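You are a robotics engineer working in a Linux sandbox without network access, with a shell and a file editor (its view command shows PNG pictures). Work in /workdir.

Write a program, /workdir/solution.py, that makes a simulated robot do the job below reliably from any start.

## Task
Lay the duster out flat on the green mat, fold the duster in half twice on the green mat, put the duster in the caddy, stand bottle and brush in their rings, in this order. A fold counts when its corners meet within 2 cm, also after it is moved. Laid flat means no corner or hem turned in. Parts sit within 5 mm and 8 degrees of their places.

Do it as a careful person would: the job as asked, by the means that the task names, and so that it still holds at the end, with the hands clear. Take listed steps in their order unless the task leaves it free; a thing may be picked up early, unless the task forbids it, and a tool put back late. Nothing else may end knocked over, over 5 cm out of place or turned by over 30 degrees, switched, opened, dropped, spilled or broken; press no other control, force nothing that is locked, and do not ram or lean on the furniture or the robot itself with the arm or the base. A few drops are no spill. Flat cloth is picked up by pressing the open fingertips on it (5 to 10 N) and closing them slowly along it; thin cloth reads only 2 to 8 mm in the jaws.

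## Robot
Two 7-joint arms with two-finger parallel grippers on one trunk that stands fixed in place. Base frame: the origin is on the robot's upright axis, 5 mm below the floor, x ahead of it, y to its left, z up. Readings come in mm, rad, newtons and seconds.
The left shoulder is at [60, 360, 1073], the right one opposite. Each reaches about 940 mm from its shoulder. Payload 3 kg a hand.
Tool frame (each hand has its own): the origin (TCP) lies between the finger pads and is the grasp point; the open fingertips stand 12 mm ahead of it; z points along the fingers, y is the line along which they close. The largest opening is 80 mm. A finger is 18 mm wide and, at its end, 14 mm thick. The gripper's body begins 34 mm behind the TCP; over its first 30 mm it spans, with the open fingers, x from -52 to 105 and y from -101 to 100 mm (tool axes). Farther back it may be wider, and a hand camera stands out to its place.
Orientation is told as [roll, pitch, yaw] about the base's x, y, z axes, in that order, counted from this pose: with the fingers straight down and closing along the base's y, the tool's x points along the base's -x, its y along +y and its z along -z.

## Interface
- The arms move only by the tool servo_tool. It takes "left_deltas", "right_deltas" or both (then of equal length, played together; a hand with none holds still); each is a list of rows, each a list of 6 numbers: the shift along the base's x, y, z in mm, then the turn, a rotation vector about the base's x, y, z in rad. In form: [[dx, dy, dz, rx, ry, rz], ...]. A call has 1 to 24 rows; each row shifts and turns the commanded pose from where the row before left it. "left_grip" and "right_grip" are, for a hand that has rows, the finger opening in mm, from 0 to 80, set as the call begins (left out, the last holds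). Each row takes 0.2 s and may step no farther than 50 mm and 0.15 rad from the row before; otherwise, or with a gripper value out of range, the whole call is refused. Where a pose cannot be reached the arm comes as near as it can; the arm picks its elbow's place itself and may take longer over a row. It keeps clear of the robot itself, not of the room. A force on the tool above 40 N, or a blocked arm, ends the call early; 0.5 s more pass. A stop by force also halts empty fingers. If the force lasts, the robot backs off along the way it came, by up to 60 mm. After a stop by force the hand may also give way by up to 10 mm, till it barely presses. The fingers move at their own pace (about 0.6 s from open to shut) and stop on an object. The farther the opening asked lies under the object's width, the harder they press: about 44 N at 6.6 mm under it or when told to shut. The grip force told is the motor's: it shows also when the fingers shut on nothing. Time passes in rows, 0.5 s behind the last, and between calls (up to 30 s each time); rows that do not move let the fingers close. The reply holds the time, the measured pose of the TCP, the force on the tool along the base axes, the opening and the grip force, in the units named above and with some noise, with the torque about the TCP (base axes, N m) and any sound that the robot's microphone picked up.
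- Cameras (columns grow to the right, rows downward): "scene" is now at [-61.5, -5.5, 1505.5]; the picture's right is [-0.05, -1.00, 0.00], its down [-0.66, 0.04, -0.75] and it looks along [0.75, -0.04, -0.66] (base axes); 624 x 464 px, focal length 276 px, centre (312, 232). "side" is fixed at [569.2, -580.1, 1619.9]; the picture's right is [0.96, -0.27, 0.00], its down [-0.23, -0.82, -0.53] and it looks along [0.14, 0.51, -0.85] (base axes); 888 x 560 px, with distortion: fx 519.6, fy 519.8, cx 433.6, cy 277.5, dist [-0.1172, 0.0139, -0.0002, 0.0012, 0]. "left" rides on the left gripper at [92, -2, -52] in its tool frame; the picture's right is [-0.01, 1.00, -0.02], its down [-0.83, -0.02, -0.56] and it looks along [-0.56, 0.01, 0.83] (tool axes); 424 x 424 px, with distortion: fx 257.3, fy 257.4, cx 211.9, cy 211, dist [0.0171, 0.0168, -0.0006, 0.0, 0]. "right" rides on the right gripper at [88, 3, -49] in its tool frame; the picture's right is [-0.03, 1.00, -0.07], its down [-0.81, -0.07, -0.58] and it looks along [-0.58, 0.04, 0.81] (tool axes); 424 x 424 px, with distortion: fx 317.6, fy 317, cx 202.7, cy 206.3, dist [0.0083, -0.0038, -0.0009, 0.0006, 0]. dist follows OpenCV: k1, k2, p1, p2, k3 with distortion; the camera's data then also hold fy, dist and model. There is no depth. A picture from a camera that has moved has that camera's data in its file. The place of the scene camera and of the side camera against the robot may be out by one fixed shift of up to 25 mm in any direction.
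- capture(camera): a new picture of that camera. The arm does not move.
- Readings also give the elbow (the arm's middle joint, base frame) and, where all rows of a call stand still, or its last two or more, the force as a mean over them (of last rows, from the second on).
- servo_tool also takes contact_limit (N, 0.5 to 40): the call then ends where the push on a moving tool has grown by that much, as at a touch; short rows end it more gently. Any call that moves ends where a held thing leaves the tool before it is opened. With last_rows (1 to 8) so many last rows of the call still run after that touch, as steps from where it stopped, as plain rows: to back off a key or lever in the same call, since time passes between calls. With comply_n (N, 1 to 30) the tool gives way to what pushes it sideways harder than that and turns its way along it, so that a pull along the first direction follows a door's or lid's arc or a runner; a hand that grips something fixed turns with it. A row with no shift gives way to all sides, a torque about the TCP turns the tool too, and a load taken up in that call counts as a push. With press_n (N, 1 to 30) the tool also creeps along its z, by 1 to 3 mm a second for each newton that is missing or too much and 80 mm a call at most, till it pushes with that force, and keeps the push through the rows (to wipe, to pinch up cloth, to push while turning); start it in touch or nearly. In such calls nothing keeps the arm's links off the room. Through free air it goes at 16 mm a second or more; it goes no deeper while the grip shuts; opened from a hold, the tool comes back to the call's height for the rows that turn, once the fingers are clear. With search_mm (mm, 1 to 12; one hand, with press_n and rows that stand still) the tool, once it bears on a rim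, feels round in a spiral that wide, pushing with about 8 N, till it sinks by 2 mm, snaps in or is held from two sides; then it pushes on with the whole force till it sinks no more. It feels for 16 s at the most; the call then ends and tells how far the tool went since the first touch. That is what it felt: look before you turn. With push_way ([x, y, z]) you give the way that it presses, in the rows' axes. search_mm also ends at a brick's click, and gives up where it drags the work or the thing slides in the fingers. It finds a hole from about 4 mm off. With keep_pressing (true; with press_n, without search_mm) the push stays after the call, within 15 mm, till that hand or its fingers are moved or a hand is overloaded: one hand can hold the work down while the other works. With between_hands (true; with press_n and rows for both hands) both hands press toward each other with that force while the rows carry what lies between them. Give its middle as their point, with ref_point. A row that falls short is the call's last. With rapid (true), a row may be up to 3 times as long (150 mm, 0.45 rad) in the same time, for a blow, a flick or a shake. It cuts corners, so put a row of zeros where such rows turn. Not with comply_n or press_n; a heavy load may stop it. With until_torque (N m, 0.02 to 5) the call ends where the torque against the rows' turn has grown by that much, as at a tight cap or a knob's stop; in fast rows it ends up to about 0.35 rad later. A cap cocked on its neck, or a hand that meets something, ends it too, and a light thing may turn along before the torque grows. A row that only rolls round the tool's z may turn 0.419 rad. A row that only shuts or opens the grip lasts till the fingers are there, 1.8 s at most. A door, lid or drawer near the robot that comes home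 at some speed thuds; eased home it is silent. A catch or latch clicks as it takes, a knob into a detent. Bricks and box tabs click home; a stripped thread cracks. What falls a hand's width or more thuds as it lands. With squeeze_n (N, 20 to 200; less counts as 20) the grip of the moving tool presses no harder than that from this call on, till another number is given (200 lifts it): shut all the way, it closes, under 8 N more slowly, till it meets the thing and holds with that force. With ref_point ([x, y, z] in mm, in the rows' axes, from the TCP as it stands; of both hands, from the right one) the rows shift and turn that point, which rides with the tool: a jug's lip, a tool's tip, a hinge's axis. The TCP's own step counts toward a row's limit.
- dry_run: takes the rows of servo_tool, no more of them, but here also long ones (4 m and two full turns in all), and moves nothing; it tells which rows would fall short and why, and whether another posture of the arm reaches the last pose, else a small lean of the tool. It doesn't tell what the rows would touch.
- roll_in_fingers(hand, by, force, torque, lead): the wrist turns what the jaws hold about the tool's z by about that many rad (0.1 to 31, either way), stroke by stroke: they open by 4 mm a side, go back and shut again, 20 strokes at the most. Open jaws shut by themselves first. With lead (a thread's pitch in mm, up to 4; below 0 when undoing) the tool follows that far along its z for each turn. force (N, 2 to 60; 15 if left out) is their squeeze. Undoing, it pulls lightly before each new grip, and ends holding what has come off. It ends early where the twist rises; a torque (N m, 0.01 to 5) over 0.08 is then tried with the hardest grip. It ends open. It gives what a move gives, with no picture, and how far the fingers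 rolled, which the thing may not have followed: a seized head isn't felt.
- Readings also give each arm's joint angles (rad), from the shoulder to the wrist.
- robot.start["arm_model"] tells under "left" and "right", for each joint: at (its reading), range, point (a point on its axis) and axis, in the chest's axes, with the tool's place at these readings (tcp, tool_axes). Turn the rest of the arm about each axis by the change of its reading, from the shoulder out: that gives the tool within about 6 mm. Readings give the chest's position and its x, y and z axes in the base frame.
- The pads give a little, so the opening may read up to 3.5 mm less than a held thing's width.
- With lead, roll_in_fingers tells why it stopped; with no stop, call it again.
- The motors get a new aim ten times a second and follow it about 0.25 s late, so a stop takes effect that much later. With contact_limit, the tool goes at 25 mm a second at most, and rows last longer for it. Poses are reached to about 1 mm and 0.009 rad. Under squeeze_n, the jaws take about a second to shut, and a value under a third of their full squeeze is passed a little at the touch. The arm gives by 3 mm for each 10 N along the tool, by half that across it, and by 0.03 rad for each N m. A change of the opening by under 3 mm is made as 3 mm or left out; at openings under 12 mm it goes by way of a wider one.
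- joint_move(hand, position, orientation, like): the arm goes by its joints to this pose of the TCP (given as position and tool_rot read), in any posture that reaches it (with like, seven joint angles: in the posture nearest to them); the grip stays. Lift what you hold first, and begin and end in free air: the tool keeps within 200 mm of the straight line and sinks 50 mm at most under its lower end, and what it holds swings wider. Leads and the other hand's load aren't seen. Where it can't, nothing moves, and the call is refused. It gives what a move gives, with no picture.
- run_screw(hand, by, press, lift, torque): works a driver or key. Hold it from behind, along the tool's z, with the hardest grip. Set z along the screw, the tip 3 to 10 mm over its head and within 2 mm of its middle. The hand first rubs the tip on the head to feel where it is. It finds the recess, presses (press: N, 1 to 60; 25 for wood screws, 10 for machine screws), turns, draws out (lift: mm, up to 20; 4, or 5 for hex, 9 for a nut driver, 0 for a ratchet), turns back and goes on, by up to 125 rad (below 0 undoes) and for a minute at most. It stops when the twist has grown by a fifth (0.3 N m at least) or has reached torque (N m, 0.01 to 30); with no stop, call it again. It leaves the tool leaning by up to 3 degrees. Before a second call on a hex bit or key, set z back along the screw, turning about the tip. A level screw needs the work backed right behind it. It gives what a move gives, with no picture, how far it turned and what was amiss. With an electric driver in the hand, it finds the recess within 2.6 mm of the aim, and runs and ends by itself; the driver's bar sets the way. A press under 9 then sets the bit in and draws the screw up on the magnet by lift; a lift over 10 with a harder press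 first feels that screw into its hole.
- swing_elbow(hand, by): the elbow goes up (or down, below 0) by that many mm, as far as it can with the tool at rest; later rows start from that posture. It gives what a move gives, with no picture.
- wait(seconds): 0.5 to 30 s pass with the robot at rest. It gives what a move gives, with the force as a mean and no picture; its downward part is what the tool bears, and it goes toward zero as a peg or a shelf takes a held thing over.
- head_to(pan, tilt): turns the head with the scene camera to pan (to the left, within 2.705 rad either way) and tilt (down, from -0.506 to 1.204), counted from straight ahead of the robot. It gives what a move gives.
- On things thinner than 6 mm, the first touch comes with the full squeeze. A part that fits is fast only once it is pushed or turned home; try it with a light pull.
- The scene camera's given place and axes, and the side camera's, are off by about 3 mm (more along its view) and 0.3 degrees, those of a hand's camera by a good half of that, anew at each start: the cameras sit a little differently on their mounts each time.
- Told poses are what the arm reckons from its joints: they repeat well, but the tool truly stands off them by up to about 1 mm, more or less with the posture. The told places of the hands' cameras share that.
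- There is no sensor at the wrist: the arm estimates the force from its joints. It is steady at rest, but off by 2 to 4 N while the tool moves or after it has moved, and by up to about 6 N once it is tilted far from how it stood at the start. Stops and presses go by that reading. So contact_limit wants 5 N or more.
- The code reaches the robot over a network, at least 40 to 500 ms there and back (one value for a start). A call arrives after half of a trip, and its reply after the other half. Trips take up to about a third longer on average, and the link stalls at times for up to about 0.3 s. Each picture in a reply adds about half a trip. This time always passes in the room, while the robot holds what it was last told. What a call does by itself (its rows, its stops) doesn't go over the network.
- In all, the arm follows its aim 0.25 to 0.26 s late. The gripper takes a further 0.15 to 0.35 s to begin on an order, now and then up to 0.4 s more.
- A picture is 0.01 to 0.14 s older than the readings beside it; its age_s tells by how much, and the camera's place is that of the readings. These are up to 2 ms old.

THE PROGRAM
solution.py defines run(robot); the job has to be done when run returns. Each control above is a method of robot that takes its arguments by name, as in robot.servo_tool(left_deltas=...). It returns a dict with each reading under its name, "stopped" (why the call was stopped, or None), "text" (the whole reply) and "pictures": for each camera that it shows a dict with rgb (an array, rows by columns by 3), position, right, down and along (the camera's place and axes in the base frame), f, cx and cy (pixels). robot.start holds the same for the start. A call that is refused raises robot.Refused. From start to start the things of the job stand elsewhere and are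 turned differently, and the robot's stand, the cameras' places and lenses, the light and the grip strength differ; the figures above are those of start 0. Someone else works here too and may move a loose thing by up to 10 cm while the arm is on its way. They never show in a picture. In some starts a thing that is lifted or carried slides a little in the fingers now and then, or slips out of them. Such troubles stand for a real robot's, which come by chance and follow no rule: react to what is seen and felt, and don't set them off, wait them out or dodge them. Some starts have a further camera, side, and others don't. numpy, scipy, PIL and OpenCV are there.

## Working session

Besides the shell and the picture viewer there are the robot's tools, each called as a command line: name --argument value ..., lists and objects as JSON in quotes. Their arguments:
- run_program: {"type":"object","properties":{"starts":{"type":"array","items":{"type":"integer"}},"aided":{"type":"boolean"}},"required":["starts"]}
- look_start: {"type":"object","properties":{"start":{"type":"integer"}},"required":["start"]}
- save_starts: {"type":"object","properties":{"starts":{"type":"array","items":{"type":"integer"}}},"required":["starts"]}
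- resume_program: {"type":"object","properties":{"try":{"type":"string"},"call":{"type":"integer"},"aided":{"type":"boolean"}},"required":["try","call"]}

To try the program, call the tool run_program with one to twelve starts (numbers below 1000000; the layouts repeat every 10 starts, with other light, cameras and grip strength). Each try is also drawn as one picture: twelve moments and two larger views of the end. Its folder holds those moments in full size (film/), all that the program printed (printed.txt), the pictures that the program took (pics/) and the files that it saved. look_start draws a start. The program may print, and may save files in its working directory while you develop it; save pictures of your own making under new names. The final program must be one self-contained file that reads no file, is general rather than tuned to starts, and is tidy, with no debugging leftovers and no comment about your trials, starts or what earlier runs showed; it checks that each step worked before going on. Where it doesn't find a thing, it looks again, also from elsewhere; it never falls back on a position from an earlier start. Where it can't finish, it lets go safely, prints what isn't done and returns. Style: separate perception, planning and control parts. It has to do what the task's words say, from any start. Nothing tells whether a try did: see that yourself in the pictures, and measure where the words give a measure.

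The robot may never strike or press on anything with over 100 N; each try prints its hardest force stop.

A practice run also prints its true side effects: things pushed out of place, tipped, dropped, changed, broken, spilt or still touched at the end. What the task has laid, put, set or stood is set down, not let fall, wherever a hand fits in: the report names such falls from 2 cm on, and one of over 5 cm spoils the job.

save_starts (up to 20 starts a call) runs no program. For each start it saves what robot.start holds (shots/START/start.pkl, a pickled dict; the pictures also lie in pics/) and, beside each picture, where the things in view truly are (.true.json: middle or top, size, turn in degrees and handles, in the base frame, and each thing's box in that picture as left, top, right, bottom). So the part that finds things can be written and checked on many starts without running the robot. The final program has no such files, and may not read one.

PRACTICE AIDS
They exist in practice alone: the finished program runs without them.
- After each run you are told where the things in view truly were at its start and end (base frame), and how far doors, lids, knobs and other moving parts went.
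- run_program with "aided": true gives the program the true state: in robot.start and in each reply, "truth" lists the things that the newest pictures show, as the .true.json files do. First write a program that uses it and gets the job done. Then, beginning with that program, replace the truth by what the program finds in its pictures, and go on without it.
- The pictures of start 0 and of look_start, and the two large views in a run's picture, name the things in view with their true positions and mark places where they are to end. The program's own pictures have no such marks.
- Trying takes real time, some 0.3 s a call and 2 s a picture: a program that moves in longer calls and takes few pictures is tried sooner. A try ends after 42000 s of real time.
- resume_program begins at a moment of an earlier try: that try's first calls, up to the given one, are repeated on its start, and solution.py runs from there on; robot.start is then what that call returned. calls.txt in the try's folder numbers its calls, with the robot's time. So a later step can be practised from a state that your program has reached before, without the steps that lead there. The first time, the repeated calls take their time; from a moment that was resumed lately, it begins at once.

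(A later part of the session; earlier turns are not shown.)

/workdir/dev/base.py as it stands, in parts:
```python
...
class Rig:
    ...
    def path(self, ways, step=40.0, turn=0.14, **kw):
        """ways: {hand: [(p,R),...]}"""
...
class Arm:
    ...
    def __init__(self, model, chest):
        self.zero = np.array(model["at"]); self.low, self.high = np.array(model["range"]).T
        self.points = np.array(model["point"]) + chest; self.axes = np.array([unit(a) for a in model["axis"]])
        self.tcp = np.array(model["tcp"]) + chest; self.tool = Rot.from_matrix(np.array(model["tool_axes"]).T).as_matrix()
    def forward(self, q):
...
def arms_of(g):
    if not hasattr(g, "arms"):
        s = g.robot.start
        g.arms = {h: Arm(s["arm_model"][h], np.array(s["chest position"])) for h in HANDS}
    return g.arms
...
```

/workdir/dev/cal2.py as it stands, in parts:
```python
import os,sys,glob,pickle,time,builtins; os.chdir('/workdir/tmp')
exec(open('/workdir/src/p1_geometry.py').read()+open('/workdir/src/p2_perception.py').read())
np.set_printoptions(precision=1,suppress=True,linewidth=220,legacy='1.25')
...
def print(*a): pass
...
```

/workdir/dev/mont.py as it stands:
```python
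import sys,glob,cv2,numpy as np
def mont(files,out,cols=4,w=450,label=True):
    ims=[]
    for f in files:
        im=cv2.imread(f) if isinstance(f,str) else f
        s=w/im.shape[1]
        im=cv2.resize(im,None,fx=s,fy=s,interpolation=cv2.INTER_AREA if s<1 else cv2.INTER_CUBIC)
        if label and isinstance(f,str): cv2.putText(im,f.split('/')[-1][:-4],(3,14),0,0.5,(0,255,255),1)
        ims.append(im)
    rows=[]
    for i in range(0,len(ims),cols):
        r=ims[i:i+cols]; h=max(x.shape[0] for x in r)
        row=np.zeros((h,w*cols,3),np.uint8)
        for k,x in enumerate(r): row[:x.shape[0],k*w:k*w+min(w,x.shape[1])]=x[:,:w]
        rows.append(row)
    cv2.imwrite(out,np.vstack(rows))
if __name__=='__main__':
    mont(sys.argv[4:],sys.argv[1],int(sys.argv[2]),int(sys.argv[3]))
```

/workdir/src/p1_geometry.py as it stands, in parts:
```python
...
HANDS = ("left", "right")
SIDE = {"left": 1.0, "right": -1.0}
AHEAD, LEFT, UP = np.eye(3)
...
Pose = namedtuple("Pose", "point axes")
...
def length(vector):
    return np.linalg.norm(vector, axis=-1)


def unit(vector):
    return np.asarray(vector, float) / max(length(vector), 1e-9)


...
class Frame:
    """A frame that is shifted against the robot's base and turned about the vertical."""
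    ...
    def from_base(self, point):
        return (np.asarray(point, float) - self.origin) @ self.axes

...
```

```bash
cd /workdir && cat > dev/kin.py <<'E'
import pickle,time
exec(open('/workdir/src/p1_geometry.py').read())
np.set_printoptions(precision=2,suppress=True,linewidth=220,legacy='1.25')
class Arm:
    """Kinematics of one arm in the work frame, for many postures at once."""
    SEEDS = np.array([[0.0, 0.4, 0.0, 1.8, twist, 1.1, roll] for twist in (0.0, -1.6, 1.6) for roll in (-2.4, 0.8)])

    def __init__(self, model, chest, frame):
        self.reference = np.array(model["at"], float)
        self.low, self.high = np.array(model["range"], float).T
        self.low[[2, 3, 5]], self.high[2] = (-1.2, 0.5, 0.0), 1.2
        self.pivots = frame.from_base(np.add(model["point"], chest))
        self.hinges = np.array([unit(axis) for axis in model["axis"]]) @ frame.axes
        self.tool = Pose(frame.from_base(np.add(model["tcp"], chest)),
                         frame.axes.T @ Rotation.from_matrix(np.transpose(model["tool_axes"])).as_matrix())
        self.shoulder = self.pivots[1]

    def forward(self, angles):
        axes, shift = np.tile(np.eye(3), (len(angles), 1, 1)), np.zeros((len(angles), 3))
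        pivots, hinges = [], []
        for pivot, hinge, change in zip(self.pivots, self.hinges, (angles - self.reference).T):
            pivots.append(axes @ pivot + shift)
            hinges.append(axes @ hinge)
            axes = axes @ Rotation.from_rotvec(change[:, None] * hinge).as_matrix()
            shift = pivots[-1] - axes @ pivot
        return Pose(axes @ self.tool.point + shift, axes @ self.tool.axes), np.stack(pivots, 1), np.stack(hinges, 1)

    def solve(self, goal, angles, rounds):
        for step in range(rounds):
            tool, pivots, hinges = self.forward(angles)
            twist = Rotation.from_matrix(goal.axes @ tool.axes.transpose(0, 2, 1)).as_rotvec()
            error = np.hstack([(goal.point - tool.point) / 300, twist])
            effect = np.concatenate([np.cross(hinges, tool.point[:, None] - pivots) / 300, hinges], axis=2)
            ease = (self.low + 0.5 - angles).clip(0) - (angles - self.high + 0.5).clip(0)
            ease[:, 2] -= 0.3 * angles[:, 2]
            ease *= 0.4 * (step < rounds - 4)
            rest = error - np.einsum("njk,nj->nk", effect, ease)
            change = ease + (effect @ np.linalg.solve(effect.transpose(0, 2, 1) @ effect + 0.002 * np.eye(6), rest[..., None]))[..., 0]
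            angles = (angles + change / np.maximum(1, 2 * np.abs(change).max(axis=1, keepdims=True))).clip(self.low, self.high)
        return angles, np.minimum(angles - self.low, self.high - angles).min(axis=1) - 20 * length(error)

    def follow(self, paths):
        count = len(self.SEEDS)
        angles, first, margin = np.tile(self.SEEDS, (len(paths), 1)), None, np.inf
        for poses in zip(*paths):
            goal = Pose(*(np.repeat(part, count, axis=0) for part in zip(*poses)))
            angles, spare = self.solve(goal, angles, 20 if first is None else 9)
            first, margin = angles if first is None else first, np.minimum(margin, spare)
        best = margin.reshape(-1, count).argmax(axis=1) + count * np.arange(len(paths))
        return margin[best], first[best]
S=pickle.load(open('/workdir/shots/0/start.pkl','rb'))
LAY=[(772,-140,745,5),(754,8,742,10),(766,-156,745,-4),(666,-400,747,-8),(748,-194,739,-6),(770,-208,736,1),(775,-153,731,0),(762,-110,740,6),(752,-72,742,5),(719,-251,749,-10)]
def arms(l):
    F=Frame(LAY[l][:3],np.radians(LAY[l][3])); return {h:Arm(S['arm_model'][h],S['chest position'],F) for h in HANDS}
def clamp(dip,skew,side):
    d=np.array([np.cos(dip),0,-np.sin(dip)]); n=side*np.array([np.sin(dip),0,np.cos(dip)])
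    z=np.cos(skew)*d+np.sin(skew)*LEFT
    return np.c_[np.cross(n,z),n,z]
if __name__=='__main__':
  print(arms(0)['left'].pivots@arms(0)['left'].pivots[:0].T, np.array(S['arm_model']['left']['point']))
  for l in range(10):
    A=arms(l); t=time.time(); out=[]
    for h in HANDS:
        y=-35+SIDE[h]*130
        for end in (1.4,1.7,2.0):
            C=[(b,c) for c in (1,-1) for b in np.arange(-1.0,1.01,0.2)]
            W=[(-270,24,.75),(-225,22,.75),(-300,50,.9),(-220,120,1.2),(-140,120,(end+1.2)/2),(-60,50,end)]
            m,q=A[h].follow([[Pose(np.array([x,y,z]),clamp(d,b,c)) for x,z,d in W] for b,c in C])
            k=np.argmax(np.minimum(m,.3)-.15*np.abs([c[0] for c in C])); out.append(f"{h[0]}{end}: {C[k][0]:+.1f},{C[k][1]:+d} m{m[k]:+.2f}")
    print(l,' | '.join(out),round(time.time()-t,1))
E
python dev/kin.py
```

```text
[] [[ 60.  360.    0. ]
 [ 60.  360.    0. ]
 [ 85.1 355.8 315. ]
 [164.5 334.1 308.4]
 [534.4 232.6 224.2]
 [534.4 232.6 224.2]
 [619.2 209.2 117.1]]
0 l1.4: -0.0,+1 m+0.53 | l1.7: -0.0,+1 m+0.43 | l2.0: -0.4,+1 m+0.09 | r1.4: +0.4,+1 m+0.42 | r1.7: +0.4,+1 m+0.42 | r2.0: +0.4,+1 m+0.42 0.3
1 l1.4: -0.0,+1 m+0.36 | l1.7: -0.0,+1 m+0.36 | l2.0: -0.0,+1 m+0.36 | r1.4: -0.4,-1 m+0.52 | r1.7: -0.4,-1 m+0.52 | r2.0: -0.4,-1 m+0.32 0.3
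2 l1.4: -0.0,+1 m+0.43 | l1.7: -0.0,+1 m+0.22 | l2.0: -1.0,-1 m+0.46 | r1.4: -0.4,-1 m+0.38 | r1.7: -0.4,-1 m+0.38 | r2.0: -0.4,-1 m+0.38 0.3
3 l1.4: -0.4,+1 m+0.18 | l1.7: -1.0,-1 m+0.10 | l2.0: -0.8,+1 m-4.08 | r1.4: +0.8,+1 m+0.37 | r1.7: +0.8,+1 m+0.37 | r2.0: +0.8,+1 m+0.37 0.4
4 l1.4: -0.0,+1 m+0.45 | l1.7: -0.2,+1 m+0.21 | l2.0: -1.0,-1 m+0.44 | r1.4: -0.4,-1 m+0.32 | r1.7: -0.4,-1 m+0.32 | r2.0: -0.4,-1 m+0.32 0.3
5 l1.4: -0.0,+1 m+0.48 | l1.7: -0.2,+1 m+0.09 | l2.0: -1.0,-1 m+0.19 | r1.4: +0.4,+1 m+0.42 | r1.7: +0.4,+1 m+0.42 | r2.0: +0.4,+1 m+0.42 0.3
6 l1.4: -0.0,+1 m+0.47 | l1.7: -0.2,+1 m+0.22 | l2.0: -1.0,-1 m+0.33 | r1.4: +0.4,+1 m+0.32 | r1.7: +0.4,+1 m+0.32 | r2.0: +0.4,+1 m+0.32 0.3
7 l1.4: -0.0,+1 m+0.49 | l1.7: -0.0,+1 m+0.49 | l2.0: -0.2,+1 m+0.22 | r1.4: +0.4,+1 m+0.39 | r1.7: +0.4,+1 m+0.39 | r2.0: +0.4,+1 m+0.39 0.3
8 l1.4: -0.0,+1 m+0.41 | l1.7: -0.0,+1 m+0.41 | l2.0: -0.0,+1 m+0.36 | r1.4: -0.4,-1 m+0.43 | r1.7: -0.4,-1 m+0.43 | r2.0: -0.4,-1 m+0.43 0.3
9 l1.4: -0.0,+1 m+0.49 | l1.7: -1.0,-1 m+0.45 | l2.0: -1.0,-1 m+0.31 | r1.4: -0.8,-1 m+0.30 | r1.7: -0.8,-1 m+0.30 | r2.0: -0.8,-1 m+0.30 0.3
```

```bash
cd /workdir && python - <<'E'
import sys,glob,cv2
sys.path.insert(0,'dev')
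from mont import mont
ims=[]
for grp in (['007_start0','007_start1','007_start2','007_start5','007_start6'],['007_start7','007_start8','007_start9','006_start10','006_start6']):
  for k in ('heap','dragged'):
    for r in grp:
        f=glob.glob(f'runs/{r}/v*_{k}.png')[0]; im=cv2.imread(f); cv2.putText(im,r,(3,20),0,0.7,(0,0,0),2); ims.append(im)
mont(ims,'tmp/a.png',5,360)
E
grep -H DRAG runs/00[67]*/log.txt | sed 's/runs.//; s/.log.txt//' | tr '\n' ' '
```

```text
006_start1:DRAG 30 30 006_start10:DRAG 60 30 006_start11:DRAG 30 -90 006_start12:DRAG 60 -90 006_start17:DRAG 30 -90 006_start18:DRAG 30 -30 006_start2:DRAG 60 -30 006_start21:DRAG 30 -90 006_start22:DRAG 100 -30 006_start6:DRAG 100 -90 006_start7:DRAG 30 30 006_start8:DRAG 30 -30 007_start0:DRAG 2 -20 007_start1:DRAG 2 -20 007_start11:DRAG 2 -90 007_start12:DRAG 3 -90 007_start17:DRAG 2 -90 007_start18:DRAG 2 -90 007_start2:DRAG 3 -20 007_start5:DRAG 2 -20 007_start6:DRAG 3 -90 007_start7:DRAG 2 -20 007_start8:DRAG 2 -20 007_start9:DRAG 3 -90 Traceback (most recent call last):
  File "<stdin>", line 8, in <module>
IndexError: list index out of range
```

View /workdir/tmp/a.png

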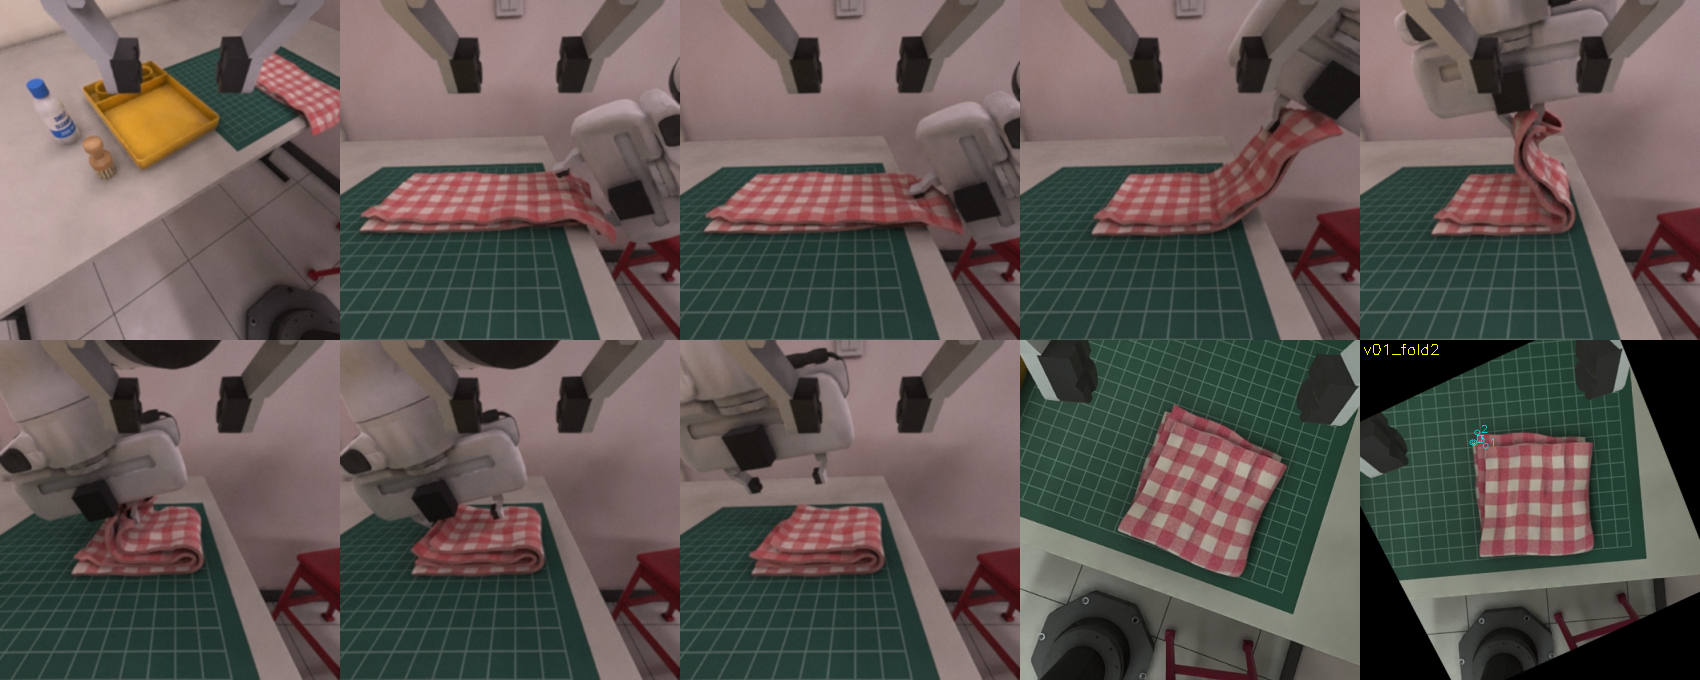

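```bash
cd /workdir && python - <<'E'
import sys,glob,cv2
sys.path.insert(0,'dev')
from mont import mont
ims=[]
for grp in (['007_start0','007_start1','006_start2','007_start5','006_start6'],['007_start7','007_start8','007_start9','007_start2','007_start6']):
  for k in (0,1):
    for r in grp:
        f=sorted(glob.glob(f'runs/{r}/v*.png'))[k]; im=cv2.imread(f); cv2.putText(im,r,(3,20),0,0.7,(0,0,0),2); ims.append(im)
mont(ims,'tmp/b.png',5,340)
E
```

```text
Traceback (most recent call last):
  File "<stdin>", line 8, in <module>
IndexError: list index out of range
```

View /workdir/tmp/b.png

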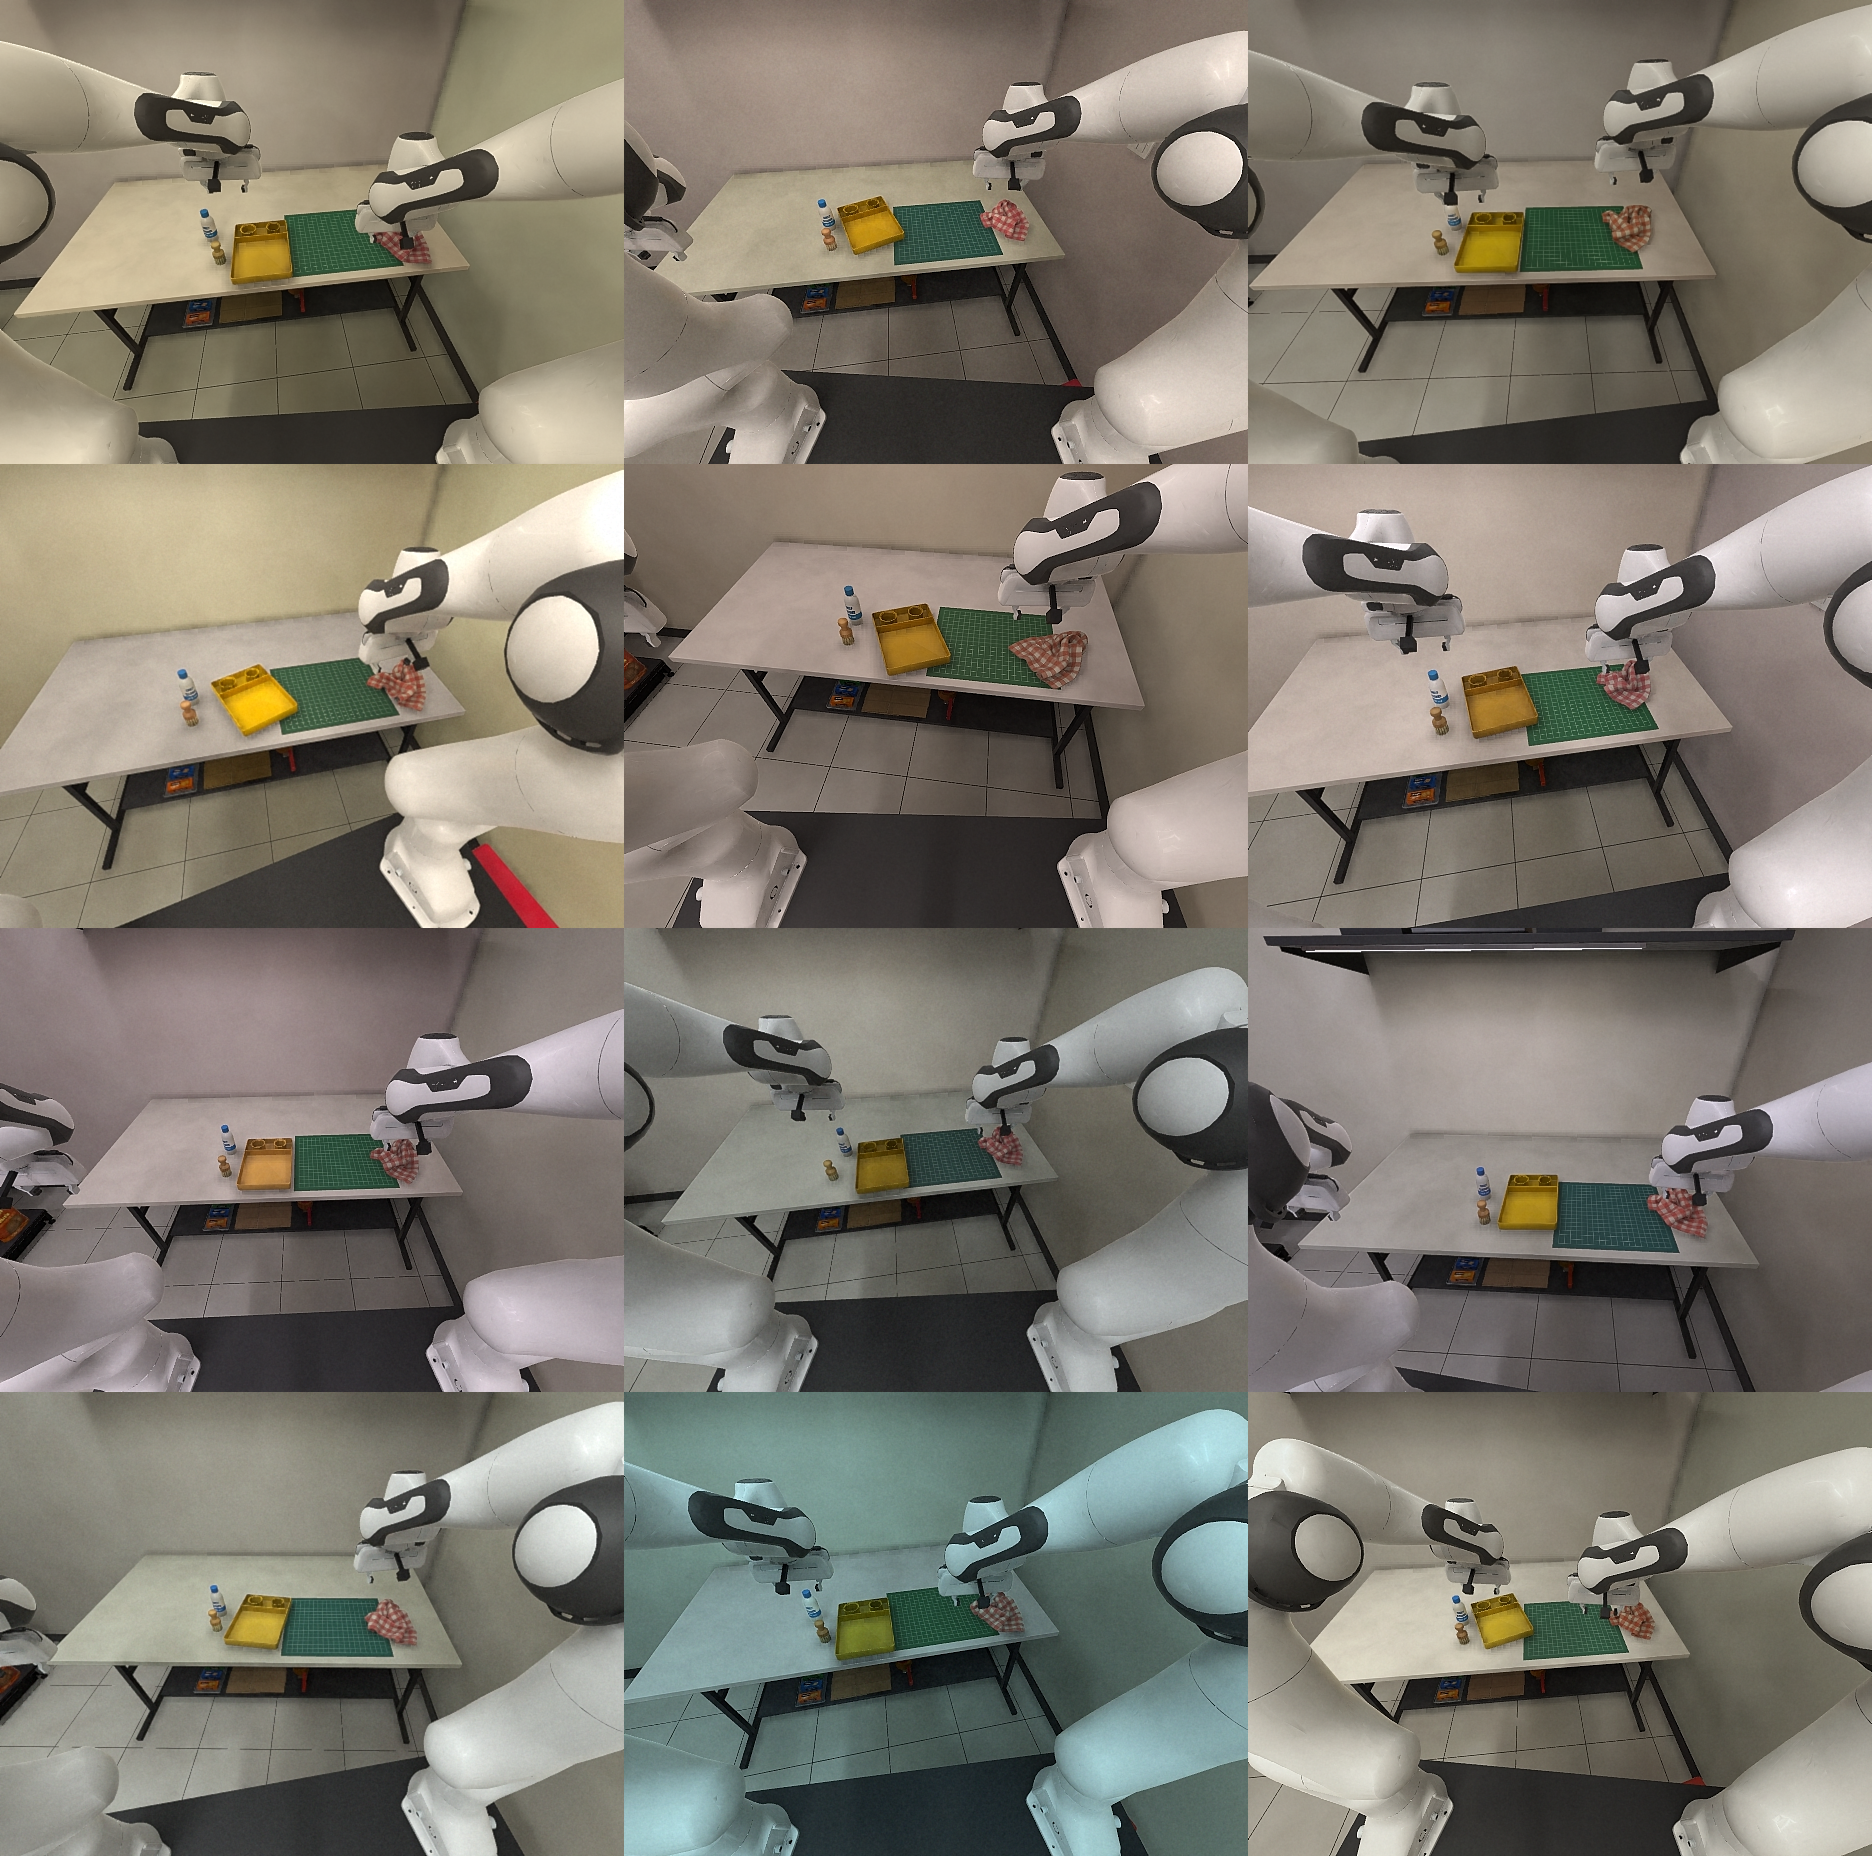

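```bash
cd /workdir && rm -f tmp/a.png tmp/b.png; for d in runs/00[367]*; do echo -n "${d#runs/}:$(ls $d | grep -c '^v') "; done; ls runs/007_start0 runs/003_start0; df -h /workdir | tail -1
```

```text
003_start0:3 003_start1:3 003_start2:3 003_start4:3 003_start6:3 003_start8:3 006_start1:2 006_start10:2 006_start11:4 006_start12:2 006_start17:4 006_start18:4 006_start2:4 006_start21:4 006_start22:2 006_start6:2 006_start7:4 006_start8:4 007_start0:2 007_start1:4 007_start11:4 007_start12:2 007_start17:4 007_start18:4 007_start2:2 007_start5:2 007_start6:2 007_start7:4 007_start8:4 007_start9:1 runs/003_start0:
calls.txt
film
film.png
pics
printed.txt
solution.py
v01_heap.png
v02_dragged.png
v03_laid.png

runs/007_start0:
calls.txt
film
film.png
log.txt
pics
printed.txt
solution.py
v01_heap.png
v02_dragged.png
/dev/vda        252G  2.0G   80G   3% /
```

```bash
cd /workdir && python - <<'E'
import sys,glob,cv2
sys.path.insert(0,'dev')
from mont import mont
ims=[]
for k in (0,1):
    for r in ['007_start0','006_start10','007_start1','006_start2','007_start5','006_start6','007_start7']:
        f=sorted(glob.glob(f'runs/{r}/v*.png'))[k]; im=cv2.imread(f); 
        if k==0: im=im[70:410,70:410].copy()
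        cv2.putText(im,r,(3,20),0,0.7,(0,0,0),2); ims.append(im)
mont(ims,'tmp/b.png',7,270)
E
```

```text
(no output)
```

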